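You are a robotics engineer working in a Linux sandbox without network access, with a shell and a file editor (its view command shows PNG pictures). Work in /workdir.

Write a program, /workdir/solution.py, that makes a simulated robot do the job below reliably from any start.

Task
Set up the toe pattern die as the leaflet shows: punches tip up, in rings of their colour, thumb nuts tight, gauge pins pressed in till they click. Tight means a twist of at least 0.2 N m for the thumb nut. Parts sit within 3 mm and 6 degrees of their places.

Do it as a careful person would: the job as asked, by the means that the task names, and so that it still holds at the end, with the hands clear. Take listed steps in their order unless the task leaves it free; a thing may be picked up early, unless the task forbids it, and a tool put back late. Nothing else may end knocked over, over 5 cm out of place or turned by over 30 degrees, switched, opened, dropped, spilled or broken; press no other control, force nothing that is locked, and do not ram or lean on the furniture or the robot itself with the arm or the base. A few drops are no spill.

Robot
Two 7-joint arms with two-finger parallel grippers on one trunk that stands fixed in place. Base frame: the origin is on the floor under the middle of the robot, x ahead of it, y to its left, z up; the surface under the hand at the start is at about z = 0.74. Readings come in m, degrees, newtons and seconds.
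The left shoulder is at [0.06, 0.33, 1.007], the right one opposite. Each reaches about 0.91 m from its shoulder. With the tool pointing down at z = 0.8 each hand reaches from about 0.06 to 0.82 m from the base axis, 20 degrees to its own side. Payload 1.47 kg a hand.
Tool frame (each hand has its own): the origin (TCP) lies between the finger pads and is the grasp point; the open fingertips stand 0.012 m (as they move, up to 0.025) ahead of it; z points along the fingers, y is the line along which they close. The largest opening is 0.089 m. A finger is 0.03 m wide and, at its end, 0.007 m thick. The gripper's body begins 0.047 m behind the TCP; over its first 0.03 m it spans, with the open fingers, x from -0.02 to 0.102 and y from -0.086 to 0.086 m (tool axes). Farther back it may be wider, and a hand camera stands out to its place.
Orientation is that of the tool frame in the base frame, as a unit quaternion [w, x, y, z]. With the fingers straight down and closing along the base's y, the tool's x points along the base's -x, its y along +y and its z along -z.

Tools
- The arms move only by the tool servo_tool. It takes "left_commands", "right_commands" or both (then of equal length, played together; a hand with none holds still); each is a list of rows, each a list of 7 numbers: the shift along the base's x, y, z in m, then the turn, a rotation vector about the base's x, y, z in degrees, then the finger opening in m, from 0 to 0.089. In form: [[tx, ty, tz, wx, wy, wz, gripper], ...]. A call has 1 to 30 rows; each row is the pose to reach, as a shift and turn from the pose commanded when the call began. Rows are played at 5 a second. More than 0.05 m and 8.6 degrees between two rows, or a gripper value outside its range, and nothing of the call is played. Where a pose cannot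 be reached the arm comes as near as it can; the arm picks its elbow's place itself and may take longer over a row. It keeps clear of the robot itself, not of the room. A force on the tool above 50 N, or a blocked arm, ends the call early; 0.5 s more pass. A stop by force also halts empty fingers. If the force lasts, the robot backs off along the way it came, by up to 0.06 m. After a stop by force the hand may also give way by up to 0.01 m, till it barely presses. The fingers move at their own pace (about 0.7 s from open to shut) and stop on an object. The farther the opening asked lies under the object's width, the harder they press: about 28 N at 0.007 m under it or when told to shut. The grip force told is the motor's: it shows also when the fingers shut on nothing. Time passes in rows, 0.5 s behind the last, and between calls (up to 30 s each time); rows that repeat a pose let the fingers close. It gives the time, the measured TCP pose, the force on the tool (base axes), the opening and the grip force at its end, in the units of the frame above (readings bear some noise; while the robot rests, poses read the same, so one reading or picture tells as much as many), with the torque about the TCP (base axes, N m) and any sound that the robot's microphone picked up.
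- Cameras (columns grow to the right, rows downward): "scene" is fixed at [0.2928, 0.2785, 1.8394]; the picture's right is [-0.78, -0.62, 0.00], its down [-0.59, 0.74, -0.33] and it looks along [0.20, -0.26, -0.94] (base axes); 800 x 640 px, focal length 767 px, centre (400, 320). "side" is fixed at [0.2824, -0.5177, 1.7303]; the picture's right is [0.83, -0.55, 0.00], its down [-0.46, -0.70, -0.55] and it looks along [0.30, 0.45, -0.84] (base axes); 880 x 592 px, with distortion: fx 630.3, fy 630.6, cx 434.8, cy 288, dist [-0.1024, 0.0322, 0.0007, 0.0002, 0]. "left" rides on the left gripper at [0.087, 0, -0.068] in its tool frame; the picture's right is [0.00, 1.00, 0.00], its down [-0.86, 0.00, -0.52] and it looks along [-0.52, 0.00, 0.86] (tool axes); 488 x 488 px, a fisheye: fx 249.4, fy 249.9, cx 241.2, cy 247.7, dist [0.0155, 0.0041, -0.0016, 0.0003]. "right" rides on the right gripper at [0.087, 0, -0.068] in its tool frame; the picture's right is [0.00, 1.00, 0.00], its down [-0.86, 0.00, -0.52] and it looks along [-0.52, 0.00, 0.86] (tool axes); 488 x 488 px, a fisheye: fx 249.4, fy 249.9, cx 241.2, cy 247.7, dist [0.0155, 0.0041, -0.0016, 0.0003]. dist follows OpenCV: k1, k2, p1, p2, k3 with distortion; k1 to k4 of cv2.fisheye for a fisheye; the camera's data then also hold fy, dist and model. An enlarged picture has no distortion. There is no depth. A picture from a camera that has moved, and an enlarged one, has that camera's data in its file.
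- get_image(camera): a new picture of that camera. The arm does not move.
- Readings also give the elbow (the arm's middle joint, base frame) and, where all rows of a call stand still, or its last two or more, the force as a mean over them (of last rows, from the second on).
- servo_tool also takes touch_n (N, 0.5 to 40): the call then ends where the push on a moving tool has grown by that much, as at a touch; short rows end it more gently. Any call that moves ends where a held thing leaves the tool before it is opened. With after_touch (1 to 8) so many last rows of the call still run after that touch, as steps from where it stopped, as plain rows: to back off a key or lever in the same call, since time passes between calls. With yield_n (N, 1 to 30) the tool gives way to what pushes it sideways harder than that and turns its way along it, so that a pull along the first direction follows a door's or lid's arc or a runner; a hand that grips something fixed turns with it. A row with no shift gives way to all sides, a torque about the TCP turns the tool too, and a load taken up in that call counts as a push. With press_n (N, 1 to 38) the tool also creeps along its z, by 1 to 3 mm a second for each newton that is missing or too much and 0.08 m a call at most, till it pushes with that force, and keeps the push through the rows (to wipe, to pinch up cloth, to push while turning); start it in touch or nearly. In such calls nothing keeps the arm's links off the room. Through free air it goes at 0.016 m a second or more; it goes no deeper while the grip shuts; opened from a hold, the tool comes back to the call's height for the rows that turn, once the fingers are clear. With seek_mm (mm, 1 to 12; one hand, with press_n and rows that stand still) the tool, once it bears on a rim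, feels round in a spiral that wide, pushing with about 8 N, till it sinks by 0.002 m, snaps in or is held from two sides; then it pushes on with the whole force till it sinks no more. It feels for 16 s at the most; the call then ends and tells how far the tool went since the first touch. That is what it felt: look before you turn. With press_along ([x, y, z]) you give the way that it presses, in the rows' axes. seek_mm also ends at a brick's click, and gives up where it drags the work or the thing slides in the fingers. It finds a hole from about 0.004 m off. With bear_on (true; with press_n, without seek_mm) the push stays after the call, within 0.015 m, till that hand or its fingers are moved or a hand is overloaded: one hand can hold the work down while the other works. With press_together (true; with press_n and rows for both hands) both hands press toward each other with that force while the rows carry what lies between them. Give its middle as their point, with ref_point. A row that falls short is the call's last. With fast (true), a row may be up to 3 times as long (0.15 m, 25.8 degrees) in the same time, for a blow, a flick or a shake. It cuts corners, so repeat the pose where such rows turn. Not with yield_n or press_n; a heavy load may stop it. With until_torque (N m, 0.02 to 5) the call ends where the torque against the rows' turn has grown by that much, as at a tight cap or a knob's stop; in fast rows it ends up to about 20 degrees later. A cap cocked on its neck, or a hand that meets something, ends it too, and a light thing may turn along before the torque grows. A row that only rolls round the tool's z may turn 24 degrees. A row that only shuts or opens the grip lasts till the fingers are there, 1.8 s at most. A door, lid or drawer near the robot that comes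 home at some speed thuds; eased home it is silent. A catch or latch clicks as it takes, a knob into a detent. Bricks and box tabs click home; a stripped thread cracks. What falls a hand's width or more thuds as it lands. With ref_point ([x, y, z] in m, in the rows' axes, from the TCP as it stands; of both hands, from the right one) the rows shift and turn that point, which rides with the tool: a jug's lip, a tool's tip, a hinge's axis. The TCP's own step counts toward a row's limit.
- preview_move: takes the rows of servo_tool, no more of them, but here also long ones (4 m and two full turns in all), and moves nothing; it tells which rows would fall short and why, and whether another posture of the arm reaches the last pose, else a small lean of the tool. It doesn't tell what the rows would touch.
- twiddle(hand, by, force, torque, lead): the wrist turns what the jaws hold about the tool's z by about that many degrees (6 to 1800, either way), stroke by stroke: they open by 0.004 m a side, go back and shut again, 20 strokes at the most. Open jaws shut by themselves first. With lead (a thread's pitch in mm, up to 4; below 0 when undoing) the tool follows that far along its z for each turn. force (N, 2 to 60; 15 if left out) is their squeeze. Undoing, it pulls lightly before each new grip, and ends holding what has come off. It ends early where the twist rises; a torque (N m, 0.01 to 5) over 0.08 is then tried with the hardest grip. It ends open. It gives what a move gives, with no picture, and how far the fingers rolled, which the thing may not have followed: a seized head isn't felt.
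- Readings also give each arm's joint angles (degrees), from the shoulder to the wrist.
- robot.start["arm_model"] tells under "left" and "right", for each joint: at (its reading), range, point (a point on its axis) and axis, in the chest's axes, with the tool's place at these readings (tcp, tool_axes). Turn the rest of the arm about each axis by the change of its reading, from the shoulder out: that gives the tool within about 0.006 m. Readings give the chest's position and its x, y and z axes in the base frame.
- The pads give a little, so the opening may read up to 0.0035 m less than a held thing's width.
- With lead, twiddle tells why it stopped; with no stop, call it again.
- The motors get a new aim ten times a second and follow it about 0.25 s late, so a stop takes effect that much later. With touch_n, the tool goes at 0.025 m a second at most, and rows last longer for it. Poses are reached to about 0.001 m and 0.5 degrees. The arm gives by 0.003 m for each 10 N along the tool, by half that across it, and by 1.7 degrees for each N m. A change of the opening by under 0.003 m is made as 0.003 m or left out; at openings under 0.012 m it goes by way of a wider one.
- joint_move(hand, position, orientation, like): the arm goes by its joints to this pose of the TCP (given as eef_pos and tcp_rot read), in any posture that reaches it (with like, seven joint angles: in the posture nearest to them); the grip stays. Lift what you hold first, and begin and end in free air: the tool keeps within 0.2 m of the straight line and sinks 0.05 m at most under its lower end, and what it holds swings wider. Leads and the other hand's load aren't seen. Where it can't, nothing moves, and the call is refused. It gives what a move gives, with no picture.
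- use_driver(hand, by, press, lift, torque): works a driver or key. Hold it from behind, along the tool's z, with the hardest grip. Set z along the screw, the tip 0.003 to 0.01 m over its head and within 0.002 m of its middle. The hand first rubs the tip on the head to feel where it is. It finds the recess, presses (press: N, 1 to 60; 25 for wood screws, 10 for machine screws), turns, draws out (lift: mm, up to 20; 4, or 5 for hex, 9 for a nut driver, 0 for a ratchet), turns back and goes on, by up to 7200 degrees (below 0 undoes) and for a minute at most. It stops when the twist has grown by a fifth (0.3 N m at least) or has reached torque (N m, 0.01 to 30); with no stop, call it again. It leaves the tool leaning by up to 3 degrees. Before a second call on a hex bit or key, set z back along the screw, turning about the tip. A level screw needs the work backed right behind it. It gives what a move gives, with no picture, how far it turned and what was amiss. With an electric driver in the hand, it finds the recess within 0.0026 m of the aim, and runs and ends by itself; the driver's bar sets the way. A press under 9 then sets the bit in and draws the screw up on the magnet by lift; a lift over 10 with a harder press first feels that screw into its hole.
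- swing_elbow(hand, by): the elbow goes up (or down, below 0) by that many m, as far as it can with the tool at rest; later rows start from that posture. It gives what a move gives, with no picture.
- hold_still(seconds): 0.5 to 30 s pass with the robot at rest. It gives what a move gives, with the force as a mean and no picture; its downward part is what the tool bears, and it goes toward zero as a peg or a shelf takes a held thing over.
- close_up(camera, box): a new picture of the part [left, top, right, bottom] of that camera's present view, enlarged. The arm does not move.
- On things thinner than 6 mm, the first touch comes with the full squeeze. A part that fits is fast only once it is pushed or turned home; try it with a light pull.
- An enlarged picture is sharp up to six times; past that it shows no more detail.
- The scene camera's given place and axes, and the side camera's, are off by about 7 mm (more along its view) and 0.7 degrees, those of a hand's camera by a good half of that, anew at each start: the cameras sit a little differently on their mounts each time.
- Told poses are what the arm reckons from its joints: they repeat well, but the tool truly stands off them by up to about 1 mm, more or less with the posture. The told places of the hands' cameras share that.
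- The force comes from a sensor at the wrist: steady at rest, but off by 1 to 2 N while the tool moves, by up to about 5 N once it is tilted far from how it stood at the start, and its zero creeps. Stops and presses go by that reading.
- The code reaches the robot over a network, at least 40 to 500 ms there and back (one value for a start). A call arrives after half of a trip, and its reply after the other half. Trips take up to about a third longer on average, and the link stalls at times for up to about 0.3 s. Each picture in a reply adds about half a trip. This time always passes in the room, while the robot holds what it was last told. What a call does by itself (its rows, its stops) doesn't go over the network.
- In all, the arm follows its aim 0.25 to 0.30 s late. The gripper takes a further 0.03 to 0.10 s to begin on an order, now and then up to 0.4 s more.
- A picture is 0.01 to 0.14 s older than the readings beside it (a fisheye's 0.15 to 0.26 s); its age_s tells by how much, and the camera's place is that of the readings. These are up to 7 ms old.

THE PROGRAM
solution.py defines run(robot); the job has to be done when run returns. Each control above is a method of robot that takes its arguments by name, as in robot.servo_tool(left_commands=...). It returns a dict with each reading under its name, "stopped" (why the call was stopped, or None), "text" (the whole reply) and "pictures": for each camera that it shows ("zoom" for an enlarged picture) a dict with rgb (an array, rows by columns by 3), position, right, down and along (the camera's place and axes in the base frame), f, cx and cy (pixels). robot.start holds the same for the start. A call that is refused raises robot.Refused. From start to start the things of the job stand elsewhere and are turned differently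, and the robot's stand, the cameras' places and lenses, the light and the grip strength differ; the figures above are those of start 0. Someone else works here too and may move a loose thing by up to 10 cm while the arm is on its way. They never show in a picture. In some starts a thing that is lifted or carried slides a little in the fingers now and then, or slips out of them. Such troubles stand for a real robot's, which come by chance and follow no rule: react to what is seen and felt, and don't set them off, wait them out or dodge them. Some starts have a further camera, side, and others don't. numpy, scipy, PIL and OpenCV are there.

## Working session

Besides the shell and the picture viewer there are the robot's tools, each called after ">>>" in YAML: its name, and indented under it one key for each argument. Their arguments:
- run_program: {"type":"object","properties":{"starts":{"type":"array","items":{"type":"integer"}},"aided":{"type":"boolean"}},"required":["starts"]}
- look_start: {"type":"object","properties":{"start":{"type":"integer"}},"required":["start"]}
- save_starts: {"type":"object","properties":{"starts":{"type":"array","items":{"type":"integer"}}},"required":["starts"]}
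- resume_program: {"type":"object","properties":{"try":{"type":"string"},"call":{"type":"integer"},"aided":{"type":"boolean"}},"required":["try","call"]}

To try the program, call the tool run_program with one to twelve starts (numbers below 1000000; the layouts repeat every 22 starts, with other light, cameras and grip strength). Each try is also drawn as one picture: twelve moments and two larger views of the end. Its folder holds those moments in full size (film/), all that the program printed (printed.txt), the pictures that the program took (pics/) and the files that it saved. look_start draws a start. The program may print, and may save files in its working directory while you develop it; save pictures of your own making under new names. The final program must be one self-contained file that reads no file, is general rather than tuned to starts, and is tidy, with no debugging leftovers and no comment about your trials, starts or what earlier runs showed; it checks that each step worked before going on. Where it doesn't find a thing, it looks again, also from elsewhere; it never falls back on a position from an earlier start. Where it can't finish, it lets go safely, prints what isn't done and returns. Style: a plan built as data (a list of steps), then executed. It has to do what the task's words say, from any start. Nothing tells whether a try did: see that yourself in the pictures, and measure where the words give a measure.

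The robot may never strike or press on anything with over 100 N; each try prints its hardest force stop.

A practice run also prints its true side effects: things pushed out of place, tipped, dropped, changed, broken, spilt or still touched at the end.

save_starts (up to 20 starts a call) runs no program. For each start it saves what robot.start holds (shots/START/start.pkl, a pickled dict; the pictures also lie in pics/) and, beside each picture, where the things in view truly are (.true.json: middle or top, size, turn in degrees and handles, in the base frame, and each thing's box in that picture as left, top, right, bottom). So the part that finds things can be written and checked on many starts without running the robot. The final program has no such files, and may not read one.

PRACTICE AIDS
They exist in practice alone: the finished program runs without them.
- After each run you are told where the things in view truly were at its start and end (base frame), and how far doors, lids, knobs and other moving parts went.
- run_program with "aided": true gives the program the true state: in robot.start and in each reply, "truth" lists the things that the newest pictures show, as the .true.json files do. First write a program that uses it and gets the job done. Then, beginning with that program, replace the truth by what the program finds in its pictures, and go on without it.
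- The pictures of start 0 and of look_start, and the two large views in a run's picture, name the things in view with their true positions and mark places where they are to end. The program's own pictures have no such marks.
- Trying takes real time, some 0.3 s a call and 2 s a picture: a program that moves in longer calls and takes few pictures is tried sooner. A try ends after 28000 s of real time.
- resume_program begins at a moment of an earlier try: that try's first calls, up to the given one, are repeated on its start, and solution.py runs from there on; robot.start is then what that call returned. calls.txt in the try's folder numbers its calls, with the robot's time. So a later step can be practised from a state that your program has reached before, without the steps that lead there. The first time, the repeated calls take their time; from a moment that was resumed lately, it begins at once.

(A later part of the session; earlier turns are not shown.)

```bash
cd /workdir; cat src/p3_arm.py src/p4_bench.py
```

```text
# ---------------------------------------------------------------- the arms

class Setback(Exception):
    """Something went wrong that a new attempt may mend."""


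class Impasse(Exception):
    """The job cannot go on."""


def pose_of(aim):
    return tool_pose(aim[:3], *aim[3:])


class Linkage:
    """An arm's joints, to foresee where its elbow goes: the arm follows a path with the least joint motion."""

    def __init__(self, start, side):
        model = start["arm_model"][side]
        self.chest = rigid(np.transpose(start["chest axes"]), 1000 * np.array(start["chest position"]))
        self.points, self.rest = 1000 * np.array(model["point"]), np.array(model["at"])
        self.axes = np.array(model["axis"]) / np.linalg.norm(model["axis"], axis=1, keepdims=True)
        self.tool = rigid(np.transpose(model["tool_axes"]), 1000 * np.array(model["tcp"]))

    def place(self, joints):
        """The joints' points and axes, and the tool's pose."""
        link, points, axes = self.chest, [], []
        for point, axis, angle in zip(self.points, self.axes, joints - self.rest):
            points.append(apply(link, point))
            axes.append(link[:3, :3] @ axis)
            link = link @ at(*point) @ motion(np.r_[0, 0, 0, axis * angle]) @ at(*-point)
        return np.array(points), np.array(axes), link @ self.tool

    def follow(self, joints, goal, swing=0.0):
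        """The joints with the tool brought to a nearby goal, and the elbow swung round by about swing."""
        for turn in (swing, 0):
            points, axes, tool = self.place(joints)
            slopes = np.hstack([np.cross(axes, tool[:3, 3] - points) / 300, axes]).T
            error = np.r_[(goal[:3, 3] - tool[:3, 3]) / 300, cv2.Rodrigues(goal[:3, :3] @ tool[:3, :3].T)[0].ravel()]
            step = slopes.T @ np.linalg.solve(slopes @ slopes.T + 1e-4 * np.eye(6), error)
            free = np.linalg.svd(slopes)[2][-1]
            joints = joints + np.degrees(step) + turn * np.sign(np.linalg.det([*slopes, free])) * free
        return joints

    def swings(self, joints, pose):
        """Ways to other postures that hold the tool at the pose, each as a list of postures a short swing apart."""
        for swing in (-12, 12):
            way = [joints]
            for _ in range(7):
                way.append(self.follow(self.follow(way[-1], pose, swing), pose, swing))
                if (abs(way[-1]) > 170).any():
                    break
                yield way[1:]

    def excess(self, joints, poses, wall):
        """How far, on the way through the poses, the elbow's housing passes the wall or a joint its easy range."""
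        worst = -np.inf
        for pose in poses:
            joints = self.follow(joints, pose)
            points, axes, _ = self.place(joints)
            worst = max(worst, points[3, 1] + 65 * abs(axes[3, 1]) + 62 - wall, *(abs(joints[[0, 2]]) - 80) / 2)
        return worst


class Arm:
    """One arm with its gripper and camera. Its aim is the commanded (x, y, z, heading, lean, roll)."""

    def __init__(self, robot, side):
        self.robot, self.side = robot, side
        self.outward = 1 if side == "left" else -1
        self.shoulder = np.array([60, 330 * self.outward, 1007])
        self.linkage = Linkage(robot.start, side)
        self.heard = ""
        self.read(robot.start)
        self.take_aim()
        self.opening = self.gap
        self.lens = robot.start["pictures"][side]
        self.mount = inverse(self.pose) @ View(self.lens).told
        self.correction = np.eye(4)
        self.load, self.hold = None, None

    def read(self, reply):
        w, x, y, z = reply[self.side + "_tcp_rot"]
        self.pose = rigid(Rotation.from_quat([x, y, z, w]).as_matrix(), 1000 * np.array(reply[self.side + "_eef_pos"]))
        self.gap = 1000 * reply[self.side + "_finger_gap"]
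        self.joints = np.array(reply[self.side + "_joint angles"])
        self.force = np.array(reply[self.side + "_wrist_force"])
        self.stopped = reply.get("stopped") or ("out of reach" if "out of reach" in reply.get("text", "") else "")
        self.heard += str(reply.get("heard") or "")

    # ---- where it can go

    @property
    def aimed(self):
        return pose_of(self.aim)

    def take_aim(self):
        """Takes the measured pose for the commanded one, till readings at rest in free air tell better."""
        self.aim = self.coordinates(self.pose, self.bearing(self.pose) + self.outward * self.joints[6])
        self.readings = 0

    def bearing(self, pose):
        return np.degrees(np.arctan2(pose[..., 1, 3] - self.shoulder[1], pose[..., 0, 3] - self.shoulder[0]))

    def coordinates(self, tool, near=None):
        """A tool pose as an aim, with the heading wound so that the wrist stays within its range."""
        near = self.bearing(tool) if near is None else near
        heading, lean, roll = attitude_of(tool)
        return np.r_[tool[:3, 3], near + wrapped(heading - near), lean, roll]

    def winding(self, tool):
        return abs(wrapped(heading_of(tool) - self.bearing(tool)))

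    def spare_reach(self, tool, lift=0.0):
        axis = tool[..., :3, 2]
        wrist = tool[..., :3, 3] + (0, 0, lift) - 246.8 * axis - self.shoulder
        along = (wrist * axis).sum(-1)
        return 641 - np.hypot(along, np.linalg.norm(np.cross(wrist, axis), axis=-1) - 76)

    def drawn_in(self, tool):
        """The tool pose, brought toward the shoulder till it is well within reach."""
        inward = np.r_[self.shoulder[:2] - tool[:2, 3], 0]
        for share in np.arange(0, 0.5, 0.004):
            if self.spare_reach(shifted(tool, share * inward)) > 2:
                break
        return shifted(tool, share * inward)

    def course(self, poses, stride):
        """Aims at most stride apart that lead from the present aim through the poses."""
        aims = [self.aim]
        for pose in poses:
            goal = self.coordinates(pose)
            change = goal - aims[-1]
            count = max(np.linalg.norm(change[:3]) / stride, abs(change[3:]).sum() / 8, 1)
            aims += list(np.linspace(aims[-1], goal, int(np.ceil(count - 1e-6)) + 1)[1:])
        return aims[1:]

    def route(self, poses, stride):
        """The poses of a course, kept within reach."""
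        return [self.drawn_in(pose_of(aim)) for aim in self.course(poses, stride)]

    # ---- moving

    def play(self, aims, **options):
        """Runs through the aims in one call. Tells whether it got there; only what options ask for may stop it."""
        start, back = self.aim, self.aimed[:3, :3].T
        rows = [[*(aim[:3] - start[:3]) / 1000,
                 *Rotation.from_matrix(pose_of(aim)[:3, :3] @ back).as_rotvec(degrees=True),
                 min(self.opening, 89) / 1000] for aim in aims]
        self.read(self.robot.servo_tool(**{self.side + "_commands": np.array(rows).tolist()}, **options))
        self.aim, way = aims[-1], aims[-1] - start
        touched = "touch_n" in options and "as was asked" in self.stopped
        if touched:
            self.aim = start + way * ((self.pose[:3, 3] - start[:3]) @ way[:3]) / (way[:3] @ way[:3] + 1e-9)
        elif self.stopped:
            self.take_aim()
        if self.load and self.gap < 0.4 * self.load.shape.width:
            thing, self.load = self.load, None
            thing.pose = self.pose @ self.hold
            raise Setback(f"the {thing.kind} slipped out of the fingers")
        if self.stopped and not touched:
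            raise Setback(f"the {self.side} arm was stopped: {self.stopped}")
        return not touched

    def move(self, *poses, opening=None, stride=40, rest=2):
        """Goes through the poses in free air."""
        self.opening = self.opening if opening is None else opening
        aims = self.course(poses, stride)
        aims += aims[-1:] * rest
        while aims:
            count = 30 if np.ptp([aim[3] for aim in [self.aim] + aims[:30]]) < 140 else 20
            self.play(aims[:count])
            aims = aims[count:]
        if rest:
            error = self.coordinates(self.pose, self.aim[3]) - self.aim
            if self.readings and np.linalg.norm(error[:3]) > 6:
                self.take_aim()
                raise Setback(f"the {self.side} arm fell short of its aim")
            self.readings += 1
            self.aim = self.aim + error / min(self.readings, 6)

    def feel(self, pose, force, stride=2.5):
        """Goes straight to the pose, or till it touches with that force. Tells whether it got there."""
        aims = self.course([pose], max(stride, np.linalg.norm(pose[:3, 3] - self.aim[:3]) / 28))
        return self.play(aims + aims[-1:], touch_n=force)

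    def push(self, point, goal, force):
        """Pushes a point (in the tool's frame) down to the goal, with that force at most. Tells whether it clicked.

        The arm yields sideways under load, so each step steers back.
        """
        self.heard, unloaded = "", self.force[2]
        for _ in range(45):
            x, y, z = goal - apply(self.pose, point)
            if self.heard or z > 0 or self.force[2] - unloaded > force:
                break
            self.play([self.aim + (x, y, -2, 0, 0, 0)] * 2)
        clicked = "snap" in self.heard or "click" in self.heard
        self.move(self.pose, rest=0)
        return clicked

    def grip(self, opening):
        self.opening = opening
        self.play([self.aim] * 3)

    def screw(self, degrees, torque):
        """Turns a nut by strokes. Gives the twist at which that ended: the torque, what the grip bore, or none."""
        self.read(self.robot.twiddle(hand=self.side, by=degrees, torque=torque, lead=np.copysign(PITCH, degrees).item()))
        self.take_aim()
        self.opening = self.gap
        borne = re.search(r"at about ([\d.]+) N m", self.stopped)
        return torque if "rose to the torque" in self.stopped else float(borne[1]) if borne else 0.0

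    def take_posture(self, pose, joints):
        x, y, z, w = Rotation.from_matrix(pose[:3, :3]).as_quat().tolist()
        self.read(self.robot.joint_move(hand=self.side, position=(pose[:3, 3] / 1000).tolist(),
                                        orientation=[w, x, y, z], like=joints.tolist()))
        self.aim = self.coordinates(pose, self.aim[3])

    def mind_posture(self, route, wall):
        """Swings the elbow first where the route would wind the arm up or take it to the wall."""
        excess, here = self.linkage.excess(self.joints, route, wall), self.drawn_in(raised(self.aimed, 15))
        if excess < 0:
            return
        rated = [(self.linkage.excess(way[-1], route, wall) + len(way), way) for way in self.linkage.swings(self.joints, here)]
        for joints in min([(excess - 3, [])] + rated, key=lambda pair: pair[0])[1]:
            self.take_posture(here, joints)

    def unlock_elbow(self):
        """Bends an elbow that has come straight, which moves of the tool alone cannot do."""
        if self.joints[3] < 20:
            self.take_posture(self.drawn_in(raised(self.pose, 40)), self.joints + (0, -20, 0, 45, 0, -20, 0))

    # ---- looking

    @property
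    def eye(self):
        return self.pose @ self.mount @ self.correction

    def screens(self):
        return [(self.pose, low - 0.5, high + 0.5) for low, high in hand_boxes(self.gap)[:-3]]

    def look(self):
        """A whole picture from the hand's camera."""
        return View(self.robot.get_image(camera=self.side)["pictures"][self.side], self.correction, self.screens())

    def zoom(self, shape, pose, margin):
        """An enlarged picture of where a shape at that pose would show."""
        corners = apply(pose, box_points(shape.low - margin, shape.high + margin, 40))
        whole = View(self.lens)
        pixels = whole.pixels(apply(inverse(self.eye), corners))
        low, high = np.clip(pixels.min(0), 30, whole.size - 70), np.clip(pixels.max(0), 70, whole.size - 30)
        grow = np.maximum(40 - (high - low), 0) / 2
        reply = self.robot.close_up(camera=self.side, box=[int(v) for v in (*(low - grow), *(high + grow))])
        return View(reply["pictures"]["zoom"], self.correction, self.screens())


# ---------------------------------------------------------------- what is on the bench

BERTH = 6


class Thing:
    """A thing on the bench. Doubt is how far its pose may be off; step is the one for which it was set in place."""

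    def __init__(self, kind, pose, doubt=0.0, astray=False):
        self.kind, self.pose, self.doubt, self.astray = kind, pose, doubt, astray
        self.step, self.fast = None, False

    @property
    def shape(self):
        return SHAPES[self.kind]

    @property
    def centre(self):
        return apply(self.pose, (0, 0, self.shape.height / 2))


@lru_cache(maxsize=None)
def hand_points(gap):
    """Points on the gripper, and the berth that each is given."""
    points = np.vstack([box_points(low, high, 3 if high[2] > -5 else 12) for low, high in hand_boxes(gap)])
    return points, BERTH * ramp(-points[:, 2], 0, 50)


@lru_cache(maxsize=None)
def surface_points(kind):
    shape = SHAPES[kind]
    if isinstance(shape, Slab):
        return box_points(shape.low, shape.high, 1.4)
    return np.vstack([circle(0, 0, z, radius, 64)[0] for start, end in zip(shape.corners, shape.corners[1:])
                      for z, radius in np.linspace(start, end, 2 + int(np.linalg.norm(end - start)))])


def levelled(pose, z):
    return at(*pose[:2, 3], z, yaw_of(pose))


class Bench:
    """The things as they were last seen, and the looks that find them. The bench's bounds count from the die."""

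    LEFT_WALL, RIGHT_END, BACK_WALL = 595, -600, 355

    def __init__(self, things=()):
        self.things, self.holes = list(things), set()
        self.tried, self.mirages = [], []

    def all(self, *kinds):
        return [thing for thing in self.things if thing.kind in kinds]

    def one(self, kind):
        return next(iter(self.all(kind)), None)

    def loose(self, *kinds):
        return [thing for thing in self.all(*kinds) if not thing.step]

    def lacks(self, *kinds):
        return any(len(self.all(kind)) < max(1, sum(step.kind == kind for step in PLAN)) for kind in kinds)

    def forget(self, things):
        self.things = [thing for thing in self.things if thing not in things]

    def dismiss(self, thing):
        """Forgets a part that was not there, and doubts later sightings of it at that place."""
        self.forget([thing])
        self.mirages.append(thing.centre)

    def middle(self):
        """The die's place (x, y); till it is found, the rightmost place that it may have."""
        return self.one("die").pose[:2, 3] if self.one("die") else np.array([640, -120])

    def lies_on(self, thing, kind):
        under = self.one(kind)
        return bool(under) and (abs(apply(inverse(under.pose), thing.pose[:3, 3])[:2]) < under.shape.high[:2]).all()

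    def in_block(self, thing):
        return thing.kind in STANDING_IN_BLOCK and self.lies_on(thing, "block") and thing.pose[2, 3] < TABLE + 10

    # ---- room

    def relief(self):
        """The height of the bench, with all on it but the leaflet, in each cell."""
        heights = np.full(BENCH.shape[:2], TABLE, np.float32)
        for thing in self.things:
            if thing.kind != "leaflet":
                points = apply(thing.pose, surface_points(thing.kind))
                np.maximum.at(heights, cell_of(points), points[:, 2])
        return heights

    def room(self, points, berth, skip, plenty):
        """The least room round the points, as far as it lies between none and plenty."""
        least, (x, y, z) = plenty, points.T.copy()
        for thing in self.things:
            if least > 0 and thing not in skip:
                low, high = thing.shape.low, thing.shape.high
                middle = apply(thing.pose, (low + high) / 2)
                half = abs(thing.pose[:3, :3]) @ (high - low) / 2 + least + BERTH + thing.doubt
                near = (z < middle[2] + half[2]) & (abs(x - middle[0]) < half[0]) & (abs(y - middle[1]) < half[1])
                if near.any():
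                    distances = thing.shape.distance(apply(inverse(thing.pose), points[near])) - berth[near]
                    least = min(least, distances.min() - thing.doubt)
        return least

    def clearance(self, tool, gap, skip=(), plenty=3):
        """The least room round the gripper, as far as it lies between none and plenty."""
        points, berth = hand_points(round(gap))
        points = apply(tool, points)
        walls = self.middle() + (self.BACK_WALL, self.LEFT_WALL) - (points[:, 0].max(), points[:, 1].max())
        return self.room(points, berth, skip, min(plenty, *walls, (points[:, 2] - TABLE - berth).min()))

    # ---- looking

    def screened(self, view, thing):
        """The view, told of the other things that may hide this one."""
        others = [(other.pose, other.shape.low, other.shape.high) for other in self.things
                  if other is not thing and other.kind not in ("leaflet", "lug")]
        return View(view.picture, inverse(view.told) @ view.pose, view.screens + others)

    def close_view(self, arm, thing, margin):
        return self.screened(arm.zoom(thing.shape, thing.pose, margin), thing)

    def measure(self, arm, thing, doubts, *searches):
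        return fit([self.close_view(arm, thing, 6 + max(searches[0][:3]))], thing.shape, thing.pose, doubts, *searches)

    def free_cells(self, *kinds):
        """The cells of the top view that lie on the bench, in front of the leaflet and off things of these kinds."""
        x, y = np.moveaxis(BENCH - self.middle(), -1, 0)
        free = (y < self.LEFT_WALL) & (y > self.RIGHT_END) & (x < self.BACK_WALL)
        for thing in self.all("leaflet", *kinds):
            local = apply(inverse(thing.pose), np.dstack([BENCH, np.full(x.shape, TABLE)]))[..., :2]
            free &= ~((local > thing.shape.low[:2]) & (local < thing.shape.high[:2])).all(-1)
        return free

    def find_slab(self, kind, hue, heights, views, allowed):
        """Adds the likeliest slab of that kind and hue, lying at one of the heights."""
        shape, fits = SHAPES[kind], []
        for z in heights:
            for guess in TopView(views, z + shape.height).slabs(shape, hue, z, allowed):
                found = fit([nearest_view(views, guess)], shape, guess, (10, 10, 1, 0.3, 0.3, 5), (10, 10, 0, 0, 0, 5))
                fits.append((found.support, levelled(found.pose, z)))
        support, pose = max(fits, key=lambda pair: pair[0], default=(0, None))
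        if support > 0.35:
            self.things.append(Thing(kind, pose, 2))

    def find_leaflet(self, views):
        fits = [fit([view], SHAPES["leaflet"], self.one("die").pose @ at(145), (30, 30, 1, 0.5, 1, 6),
                    (55, 70, 0, 0, 0, 12)) for view in views]
        best = max(fits, key=lambda found: found.support * found.shown)
        if best.support > 0.5:
            self.forget(self.all("leaflet"))
            self.things.append(Thing("leaflet", levelled(best.pose, TABLE), 6))

    def find_plates(self, views):
        for kind, hue in PLATES.items():
            if not self.one(kind):
                self.find_slab(kind, hue, (TABLE + 20, TABLE), views, self.free_cells("die", "block"))
        if self.one("backing plate") and not self.one("rack"):
            rack = levelled(self.one("backing plate").pose, TABLE)
            self.things += [Thing("rack", rack), Thing("rail", rack @ at(0, 67)), Thing("rail", rack @ at(0, -67))]

    def find_rings(self, arms, views):
        """Finds the springs and nuts from where the hands are."""
        allowed, spots = self.free_cells("block", "punch holder", *LYING_LOOSE), []
        for view in views:
            spots += [spot for spot in TopView([view], TABLE + 12).spots("yellow", allowed)
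                      if all(np.linalg.norm(spot - other) > 15 for other in spots)]
        for spot in spots:
            guess = at(*spot, TABLE)
            arm = arms[views.index(nearest_view(views, guess))]
            view = self.screened(arm.zoom(SHAPES["thumb nut"], guess, 14), None)
            fits = {kind: fit([view], SHAPES[kind], guess, (10, 10, 0.5, 0.3, 0.3, 0), (14, 14, 0, 0, 0, 0))
                    for kind in LYING_LOOSE}
            kind = max(fits, key=lambda kind: fits[kind].support)
            if fits[kind].support > 0.5 and all(apart(other.pose, fits[kind].pose) > 15
                                                for other in self.all(*LYING_LOOSE)):
                self.things.append(Thing(kind, levelled(fits[kind].pose, TABLE), 1.5))

    def follow_block(self, arm):
        """Measures the block anew and moves what stands in it along. Gives the picture."""
        block = self.one("block")
        view = arm.zoom(Slab(120, 200, 65), block.pose, 8)
        found = fit([view], block.shape, block.pose, (5, 5, 0.5, 0.2, 0.2, 3), (8, 8, 0, 0, 0, 3))
        if found.support < 0.5:
            raise Setback("the block is not where it was")
        change = levelled(found.pose, found.pose[2, 3]) @ inverse(block.pose)
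        for thing in [thing for thing in self.things if self.lies_on(thing, "block")]:
            thing.pose, thing.doubt = change @ thing.pose, 0.5
        return view

    def stock_block(self, arm):
        """Tells what stands in each hole of the block, from where the hand is."""
        view, block = self.follow_block(arm), self.one("block")
        wood = np.median(view.colours(apply(block.pose, [(x + 12, y + 14, 18) for x, y in SLOTS])), axis=0)
        sightings = []
        for foot in self.vacant([block.pose @ at(*slot, SLOT_FLOOR) for slot in SLOTS], STANDING_IN_BLOCK):
            head, body = (np.median(view.colours(apply(foot, line((0, 0, low), (0, 0, high), 9)[0])), axis=0) / wood
                          for low, high in ((48, 58), (22, 32)))
            if head[1] > 1.8 * head[0]:
                kind = "gauge pin"
            elif body.max() < 0.3:
                kind = "medium punch"
            elif body[2] < 0.45 * body[0]:
                kind = "large punch"
            else:
                kind = "small punch"
            thing = Thing(kind, foot, 0.5)
            sightings.append((self.measure(arm, thing, (1, 1, 0.3, 1, 1, 0), (1.5, 1.5, 0, 0, 0, 0)).support, thing))
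        for support, thing in sorted(sightings, key=lambda pair: -pair[0]):
            if support > 0.4 and self.lacks(thing.kind):
                self.things.append(thing)

    def beat(self, place):
        """Places (x, y) from which to search the whole bench: those near the given one first, and again at the end."""
        grid = place + 1.8 * SEARCH * np.array(list(product(range(-9, 10), repeat=2)))
        x, y = (grid - self.middle()).T
        grid = grid[(grid[:, 0] > 200) & (x < 220) & (y < self.LEFT_WALL + 20) & (y > self.RIGHT_END - 20)]
        places = sorted(grid, key=lambda other: np.linalg.norm(other - place))
        return places + [other + 20 for other in places[:9]]

    def vacant(self, poses, kinds):
        return [pose for pose in poses if all(apart(pose, at(*other.centre)) > 8 for other in self.all(*kinds))]

    def sockets(self, kind):
        """The poses in free holes or on studs into which a part of that kind may have fallen."""
        die, block, handling = self.one("die").pose @ STUD_LINE, self.one("block"), HANDLING[kind]
        heights = np.arange(handling.seat, (handling.mouth if handling.push else handling.rest) + 1, 2)
        places = PATTERN if kind in RINGS else [step.place for step in PLAN if step.kind == kind]
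        poses = [die @ at(*place, z) for place, z in product(places, heights)]
        if kind not in STANDING_IN_BLOCK:
            return self.vacant(poses, [kind])
        return self.vacant(poses + [block.pose @ at(*slot, SLOT_FLOOR) for slot in SLOTS if block], STANDING_IN_BLOCK)

    def sightings(self, kind, views, guesses):
        """What the views make of guesses at where a lost part is, the clearest first, as (clarity, thing)."""
        shape, views, rated = SHAPES[kind], [self.screened(view, None) for view in views], []
        alike = [other for other in self.all(*HANDLING) if type(other.shape) is type(shape)]
        for guess in guesses:
            thing = Thing(kind, settled(shape, views, guess), 1, astray=True)
            if all(other.shape.distance(apply(inverse(other.pose), thing.centre)) > 0 for other in alike):
                doubts = sum(np.linalg.norm(thing.centre - mirage) < 4 for mirage in self.mirages)
                rated.append((np.mean([clarity(view, shape, thing.pose) for view in views]) - 0.06 * doubts, thing))
        return sorted(rated, key=lambda pair: -pair[0])

    def leads(self, kind, views, place):
        """The few likeliest sightings of a lost part round a place (x, y)."""
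        relief = cv2.dilate(self.relief(), np.ones((5, 5) if kind in PLATES else (1, 1)))
        guesses = [pose for way in ways_to_rest(kind) for pose in likely_poses(SHAPES[kind], way, views, place, relief)]
        guesses += [pose for pose in self.sockets(kind) if apart(pose, at(*place)) < SEARCH]
        leads = []
        for score, thing in self.sightings(kind, views, guesses):
            if score > 0.18 and all(np.linalg.norm(thing.centre - lead.centre) > 6 for lead in leads):
                leads.append(thing)
        return leads[:3]


def nearest_view(views, pose):
    return min(views, key=lambda view: apart(view.pose, pose) - 300 * view.sees(pose[None, :3, 3])[0])
```

```bash
cd /workdir; cat src/p4_search.py src/p5_planner.py
```

```text
# ---------------------------------------------------------------- finding a part that fell

SEARCH = 76

# A way to rest: a stance at any of some yaws, the tilts that uneven ground may add, and how finely it is sought.
Way = namedtuple("Way", "stance yaws tilts spacing")


def ways_to_rest(kind):
    def both_ways(*angles):
        return (0, *angles, *np.negative(angles))

    if kind in PLATES:
        return [Way(UPRIGHT, range(0, 180, 3), list(product(both_ways(3, 6, 9, 12, 16, 22), both_ways(8, 16, 24))), 4)]
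    tilts = both_ways(4, 10, 17, 25, 33) if kind in STANDING_IN_BLOCK else [0]
    return [Way(UPRIGHT, [0], [(0, 0)], 1), Way(LYING, range(0, 360, 10), list(product([0], tilts)), 2),
            *[Way(FLIPPED, [0], [(0, 0)], 1)] * (kind == "thumb nut")]


def resting_poses(shape, yaw, way, places, relief):
    """For each place (x, y), the pose with the shape's middle there and as low as the relief lets it sink."""
    turns = np.array([at(yaw=yaw) @ motion((0, 0, 0, *tilt, 0)) @ tipped(way.stance) @ at(z=-shape.height / 2) for tilt in way.tilts])
    bearings = np.array([apply(turn, shape.bearings) for turn in turns], np.float32)
    ground = relief[cell_of(places[:, None] + bearings[0, :, :2])]
    heights = np.array([(ground - points[:, 2]).max(1) for points in bearings])
    lowest = (heights.T + 0.02 * abs(np.array(way.tilts)).sum(1)).argmin(1)
    poses = turns[lowest]
    poses[:, :3, 3] += np.column_stack([places, heights[lowest, np.arange(len(places))]])
    return poses


def edge_scores(view, grain, shape, poses):
    """How well the outline at each of some poses, which are much alike, lies along edges."""
    middle = poses[len(poses) // 2]
    points, tangents = shape.outline(apply(inverse(middle), view.pose[:3, 3]))
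    points, tangents = (a[::1 + len(a) // 70] for a in (points, tangents))
    _, normals = view.trace(apply(middle, points), tangents @ middle[:3, :3].T)
    local = (inverse(view.pose) @ poses).astype(np.float32)
    pixels = view.pixels(points.astype(np.float32) @ local[:, :3, :3].transpose(0, 2, 1) + local[:, None, :3, 3])
    return alignment(grain, pixels, normals).mean(1)


def likely_poses(shape, way, views, place, relief):
    """The poses near the place in which the shape may best rest in that way, going by the edges in the views."""
    offsets = np.stack(np.mgrid[-SEARCH:SEARCH + 1:way.spacing, -SEARCH:SEARCH + 1:way.spacing], -1)
    blurs = [0.25 * way.spacing / view.pixel_size(np.r_[place, TABLE]) for view in views]
    grains = [np.pad(cv2.GaussianBlur(view.grain, None, blur)[1:-1, 1:-1], ((1, 1), (1, 1), (0, 0)))
              for view, blur in zip(views, blurs)]
    rated = []
    for yaw in way.yaws:
        poses = resting_poses(shape, yaw, way, place + offsets.reshape(-1, 2), relief).reshape(*offsets.shape[:2], 4, 4)
        patch, score = 17 if len(way.yaws) == 1 else 39, 0
        for view, grain in zip(views, grains):
            scores = np.zeros(offsets.shape[:2], np.float32)
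            for row, column in product(range(0, len(scores), patch), repeat=2):
                part = np.s_[row:row + patch, column:column + patch]
                scores[part].flat = edge_scores(view, grain, shape, poses[part].reshape(-1, 4, 4))
            score = score + scores + 2 * cv2.dilate(scores, np.ones((3, 3)))
        peaks = score == cv2.dilate(score, np.ones((9, 9)))
        rated += [(score[peaks][k], poses[peaks][k]) for k in np.argsort(-score[peaks])[:6]]
    return [pose for _, pose in sorted(rated, key=lambda pair: -pair[0])[:6 if len(way.yaws) == 1 else 14]]


def settled(shape, views, guess):
    """A guessed pose made to fit the views. A part that rests level keeps its height."""
    if isinstance(shape, Slab):
        return fit(views, shape, guess, (3, 3, 4, 4, 5, 5), (4, 4, 0, 0, 0, 2), (0, 0, 4, 3, 8, 0)).pose
    slanted, turns = abs(tilt_of(guess) - stance_of(guess)) > 2, stance_of(guess) == LYING
    return fit(views, shape, guess, (3, 3, 0.1 + 4 * slanted, 0, 0.2 + 5 * slanted, 5 * turns), (2, 2, 0, 0, 0, 6 * turns)).pose


def both_ends(thing):
    """The thing's pose and, where it lies on its side, that pose turned end for end."""
    other_way = thing.pose @ motion((0, 0, thing.shape.height, 180, 0, 0))
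    return [thing.pose, other_way] if stance_of(thing.pose) == LYING else [thing.pose]


# ---------------------------------------------------------------- choosing how to hold and set a part

# A goal is a place for a part: its resting poses there, all as good as each other; how high over them the part may
# be let go and where it starts to go in; the thing that the place is measured from; the step that it completes.
Goal = namedtuple("Goal", "poses drop mouth guide step", defaults=[0, None, None])
Grip = namedtuple("Grip", "style cost gap tool")
Grasp = namedtuple("Grasp", "cost arm thing grip opening")
Setting = namedtuple("Setting", "cost pose drop")
LOOK_HEIGHT, HOVER = 45, 22
LEANS = (0, 2, 4, *range(7, 56, 4), -2, -4, *range(-7, -36, -4))


def open_gap(width):
    return width + (16 if width > 10 else 12)


def release_gap(width):
    return width + (8 if width > 10 else 5)


def headings(kind):
    return (-90, 90) if kind in PLATES else range(0, 360, 15)


def turned_round(kind, pose):
    """The poses in which a part looks as it does in this one."""
    return np.array([pose @ at(yaw=heading - headings(kind)[0]) for heading in headings(kind)])


def grips_from_above(kind, bite):
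    """Ways (cost, gap, tool pose) to hold a part that stands at the origin."""
    shape = SHAPES[kind]
    depths = {bite: 0} if bite < shape.height - 1.2 else {bite: 0, shape.height - 1.2: bite - shape.height + 1.2}
    depths.update({bite - 5: 15} if kind in STANDING_IN_BLOCK else {})
    for lean, depth, offset in product(LEANS, depths, (0,) if kind in PLATES else (0, -5, 5)):
        tips = tool_pose((0, 0, shape.height - depth), 0, lean)
        yield (abs(offset) / 5 + depths[depth], shape.width,
               tips @ at(np.clip(lean / 4, -11, 11) + offset, 0, -finger_length(shape.width)))
    if kind == "punch holder":
        # Held across two opposite edges, it stays level in a hand that reaches farther by leaning sideways.
        across, roll = np.hypot(shape.width, shape.height), np.degrees(np.arctan2(shape.height, shape.width))
        for side in (-1, 1):
            yield 10, across, tool_pose((0, 0, shape.height / 2), 0, 0, side * roll) @ at(z=6 - finger_length(across))


def grips_lying(shape):
    """Ways (cost, gap, tool pose) to hold a round part whose axis lies along x: by its waist, or by its two ends."""
    low, high = shape.waist
    waist = np.outer(np.arange(low, high, 0.25), (1, 0, 0))
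    for heading, lean, x in product((0, 180), (-30, -25, -20, 0, 15, 30), np.arange(low - 10, high + 10, 2)):
        depth = min(shape.radius - 1.3, 9) - 12 * abs(np.sin(np.radians(lean)))
        tips = tool_pose((x, 0, -depth), heading, lean)
        along, _, beyond = apply(inverse(tips), waist).T
        held = waist[(abs(along) < 12) & (beyond < 0), 0]
        if len(held) >= 20:
            yield (60 / np.ptp(held) + abs(held.mean() - (low + high) / 2) / 4, shape.width,
                   tips @ at(z=-finger_length(shape.width)))
    for heading, y in product((-90, 90), (0, -5, 5, -9, 9)):
        tips = tool_pose((shape.height / 2, y, -2.2), heading)
        yield 15 + abs(y) / 2, shape.height, tips @ at(z=-finger_length(shape.height))


@lru_cache(maxsize=None)
def grips(kind, stance):
    """The ways to hold a part in that stance, as tool poses in its own frame. Those of one style differ only in heading."""
    shape, bite = SHAPES[kind], HANDLING[kind].bite
    if stance == LYING:
        styles, frames = grips_lying(shape), [tipped(-LYING)]
    elif stance == FLIPPED:
        styles, frames = grips_from_above(kind, bite + 2), turned_round(kind, at(z=shape.height) @ tipped(FLIPPED))
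    else:
        styles, frames = grips_from_above(kind, bite), [at(yaw=heading) for heading in headings(kind)]
    return [Grip((stance, style), cost, gap, frame @ tool) for style, (cost, gap, tool) in enumerate(styles) for frame in frames]


class Planner:
    """Chooses grasps and places on the bench as it is at the moment."""

    def __init__(self, bench, arms):
        self.bench, self.arms, self.openings = bench, arms, {}

    def without(self, thing):
        return Planner(Bench(other for other in self.bench.things if other is not thing), self.arms)

    def strain(self, arm, tools, lift):
        """How awkward each tool pose is for the arm, there and lifted; infinite where it is out of the arm's range.

        Poses like those already tried in this step count as awkward, so that a new attempt goes another way.
        """
        spare = np.minimum(arm.spare_reach(tools), arm.spare_reach(tools, lift))
        winding, tilt = arm.winding(tools), 180 - tilt_of(tools)
        able = ((spare > 0) & (tilt < 73) & (winding < np.minimum(160, 300 - 3.2 * tilt))
                & (tools[:, 2, 0] > -0.6) & (abs(tools[:, 2, 1]) < 0.45)
                & (arm.outward * (tools[:, 1, 3] - self.bench.middle()[1]) > -190))
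        repeats = sum((abs(tools - tried) < (0.3, 0.3, 0.3, 12)).all((1, 2)) for tried in self.bench.tried)
        return np.where(able, tilt / 4 + winding / 40 + np.maximum(12 - spare, 0) / 2 + 3 * repeats, np.inf)

    def setting(self, arm, thing, hold, gap, goal, budget=np.inf):
        """The best way to set a part, held so, on the goal; None where the hand has no room or reach."""
        tools = goal.poses @ inverse(hold)
        costs, best = self.strain(arm, tools, goal.mouth + HOVER), None
        if goal.step:
            costs[tilt_of(tools) < 180 - 36] = np.inf
        for k in np.argsort(costs):
            for drop in np.linspace(0, goal.drop, 1 + int(np.ceil(goal.drop / 3))):
                if costs[k] + drop / 2 >= budget:
                    break
                room = self.bench.clearance(raised(tools[k], drop), release_gap(gap), [thing])
                room = self.bench.clearance(raised(tools[k], drop), gap, [thing], room)
                cost = costs[k] + drop / 2 + 3 * max(0, 2.5 - room)
                if room > 0.8 and cost < budget:
                    best, budget = Setting(cost, goal.poses[k], drop), cost
        return best

    def opening(self, thing, grip):
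        """How far to open the fingers on the way to a grip, and what the lack of room costs: infinite where there is none."""
        tool = thing.pose @ grip.tool
        shut = self.bench.clearance(tool, grip.gap, [thing])
        for opening, cost in ((open_gap(grip.gap), 0), (release_gap(grip.gap), 12)):
            room = self.bench.clearance(tool, opening, [thing], shut)
            room = self.bench.clearance(raised(tool, 25), opening, [thing], room)
            if room > 0.5:
                return opening, cost + 3 * max(0, 2.5 - room)
        return None, np.inf

    def grasp(self, things, goal=None):
        """The best grasp on one of the things that also lets it be set on the goal; None where there is none."""
        ways = []
        for thing, arm in product(things, self.arms):
            choice = [grip for grip in grips(thing.kind, stance_of(thing.pose))
                      if grip.gap == thing.shape.width or not (goal and goal.step)]
            costs = self.strain(arm, thing.pose @ np.array([grip.tool for grip in choice]), LOOK_HEIGHT)
            costs += apart(thing.pose, at(*arm.shoulder)) / 200
            ways += [(cost + grip.cost, arm, thing, grip) for cost, grip in zip(costs, choice) if cost < np.inf]
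        best, budget, settings = None, np.inf, {}
        for cost, arm, thing, grip in sorted(ways, key=lambda way: way[0]):
            if cost + settings.get((arm, grip.style), 0) >= budget:
                continue
            if (thing, id(grip)) not in self.openings:
                self.openings[thing, id(grip)] = self.opening(thing, grip)
            opening, tightness = self.openings[thing, id(grip)]
            if goal and opening and (arm, grip.style) not in settings:
                setting = self.setting(arm, thing, inverse(grip.tool), grip.gap, goal, budget - cost)
                settings[arm, grip.style] = setting.cost if setting else np.inf
            cost += tightness + settings.get((arm, grip.style), 0)
            if cost < budget:
                best, budget = Grasp(cost, arm, thing, grip, opening), cost
        return best

    def roomiest(self, thing, poses, under=()):
        """Of the poses, a few that lie apart, within easy reach and with the most room round the thing."""
        points, chosen = box_points(thing.shape.low, thing.shape.high, 10), []
        rooms = [self.bench.room(apply(pose, points), np.zeros(len(points)), [thing, *under], 40) for pose in poses]
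        handy = at(500, self.bench.middle()[1])
        for room, pose in sorted(zip(rooms, poses), key=lambda pair: apart(pair[1], handy) / 20 - pair[0]):
            if room > 12 and len(chosen) < 4 and all(apart(pose, other) > 55 for other in chosen):
                chosen.append(pose)
        return chosen

    def bare_spots(self, thing):
        return self.roomiest(thing, [at(x, self.bench.middle()[1] + y, TABLE)
                                     for x, y in product(range(410, 640, 30), range(-150, 151, 30))])

    def stands(self, thing):
        """Goals at which the thing can stand for a while: in the block or on the rack, else on the bare bench."""
        block, rack, goals = self.bench.one("block"), self.bench.one("rack"), []
        if block and thing.kind in STANDING_IN_BLOCK:
            holes = [block.pose @ at(*slot, SLOT_FLOOR) for slot in self.bench.holes]
            goals = [Goal(turned_round(thing.kind, pose), 6, 13, block) for pose in self.roomiest(thing, holes, [block])]
        on_rails = [rack.pose @ at(z=20)] if rack and thing.kind in PLATES else []
        poses = self.roomiest(thing, on_rails, self.bench.all("rack", "rail")) + self.bare_spots(thing)
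        return goals + [Goal(turned_round(thing.kind, pose), 3) for pose in poses]

    def beds(self, thing):
        """Goals at which a round thing can lie on its side on the bare bench."""
        if thing.kind in PLATES:
            return []
        lying = at(z=thing.shape.radius) @ tipped(LYING) @ at(z=-thing.shape.height / 2)
        return [Goal(turned_round(thing.kind, spot @ at(yaw=yaw) @ lying), 3)
                for spot, yaw in product(self.bare_spots(thing), (0, 90, -90, 180))]

    def detour(self, thing, goal):
        """A grasp and a stopover that bring the thing nearer to the goal: stood up, or laid where it can be stood up."""
        stands, later = self.stands(thing), self.without(thing)
        stopovers = [(stand, [goal]) for stand in stands]
        if stance_of(thing.pose) != UPRIGHT:
            stopovers += [(bed, stands) for bed in self.beds(thing)]
        for stopover, onward in stopovers:
            grasp, moved = self.grasp([thing], stopover), Thing(thing.kind, stopover.poses[0])
            if grasp and any(later.grasp([moved], place) for place in onward):
                return grasp, stopover
        return None

    def clearing(self, thing):
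        """A grasp and a stopover that take a neighbour out of the fingers' way to the thing."""
        covered, centre = any(plate.step for plate in self.bench.all("stripper plate")), at(*thing.centre)
        near = [other for other in self.bench.all(*STANDING_IN_BLOCK, *LYING_LOOSE)
                if other is not thing and not (covered and other.step) and apart(other.pose, centre) < 60]
        for other in sorted(near, key=lambda other: (not self.without(other).grasp([thing]), apart(other.pose, centre))):
            for stand in self.stands(other):
                grasp = self.grasp([other], stand)
                if grasp:
                    return grasp, stand
        return None

    def move(self, things, goal):
        """A grasp and where it takes its part: to the goal if it can, else to a stopover."""
        grasp = self.grasp(things, goal)
        if grasp:
            return grasp, goal
        for thing in things:
            move = self.detour(thing, goal) or thing.astray and self.clearing(thing)
            if move:
                return move
        raise Setback(f"the hands cannot get at the {things[0].kind}")


def best_approach(arms, thing, depth, gap):
    """An arm and the most upright tool pose that brings the fingertips to that depth under the middle of a part's top."""
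    point = thing.pose[:3, 3] + (0, 0, thing.shape.height - depth)
    for lean in range(45):
        # Fingers that push while they lean do it with their lowest edge.
        tips = at(0 if gap else min(3 * lean, 10), 0, -finger_length(gap))
        tools = {arm: tool_pose(point, arm.bearing(thing.pose), lean) @ tips for arm in arms}
        arm = max(arms, key=lambda arm: arm.spare_reach(tools[arm]))
        if arm.spare_reach(tools[arm], 8) > (4 if gap else 10):
            return arm, tools[arm]
    raise Setback(f"the {thing.kind} is out of reach")
```

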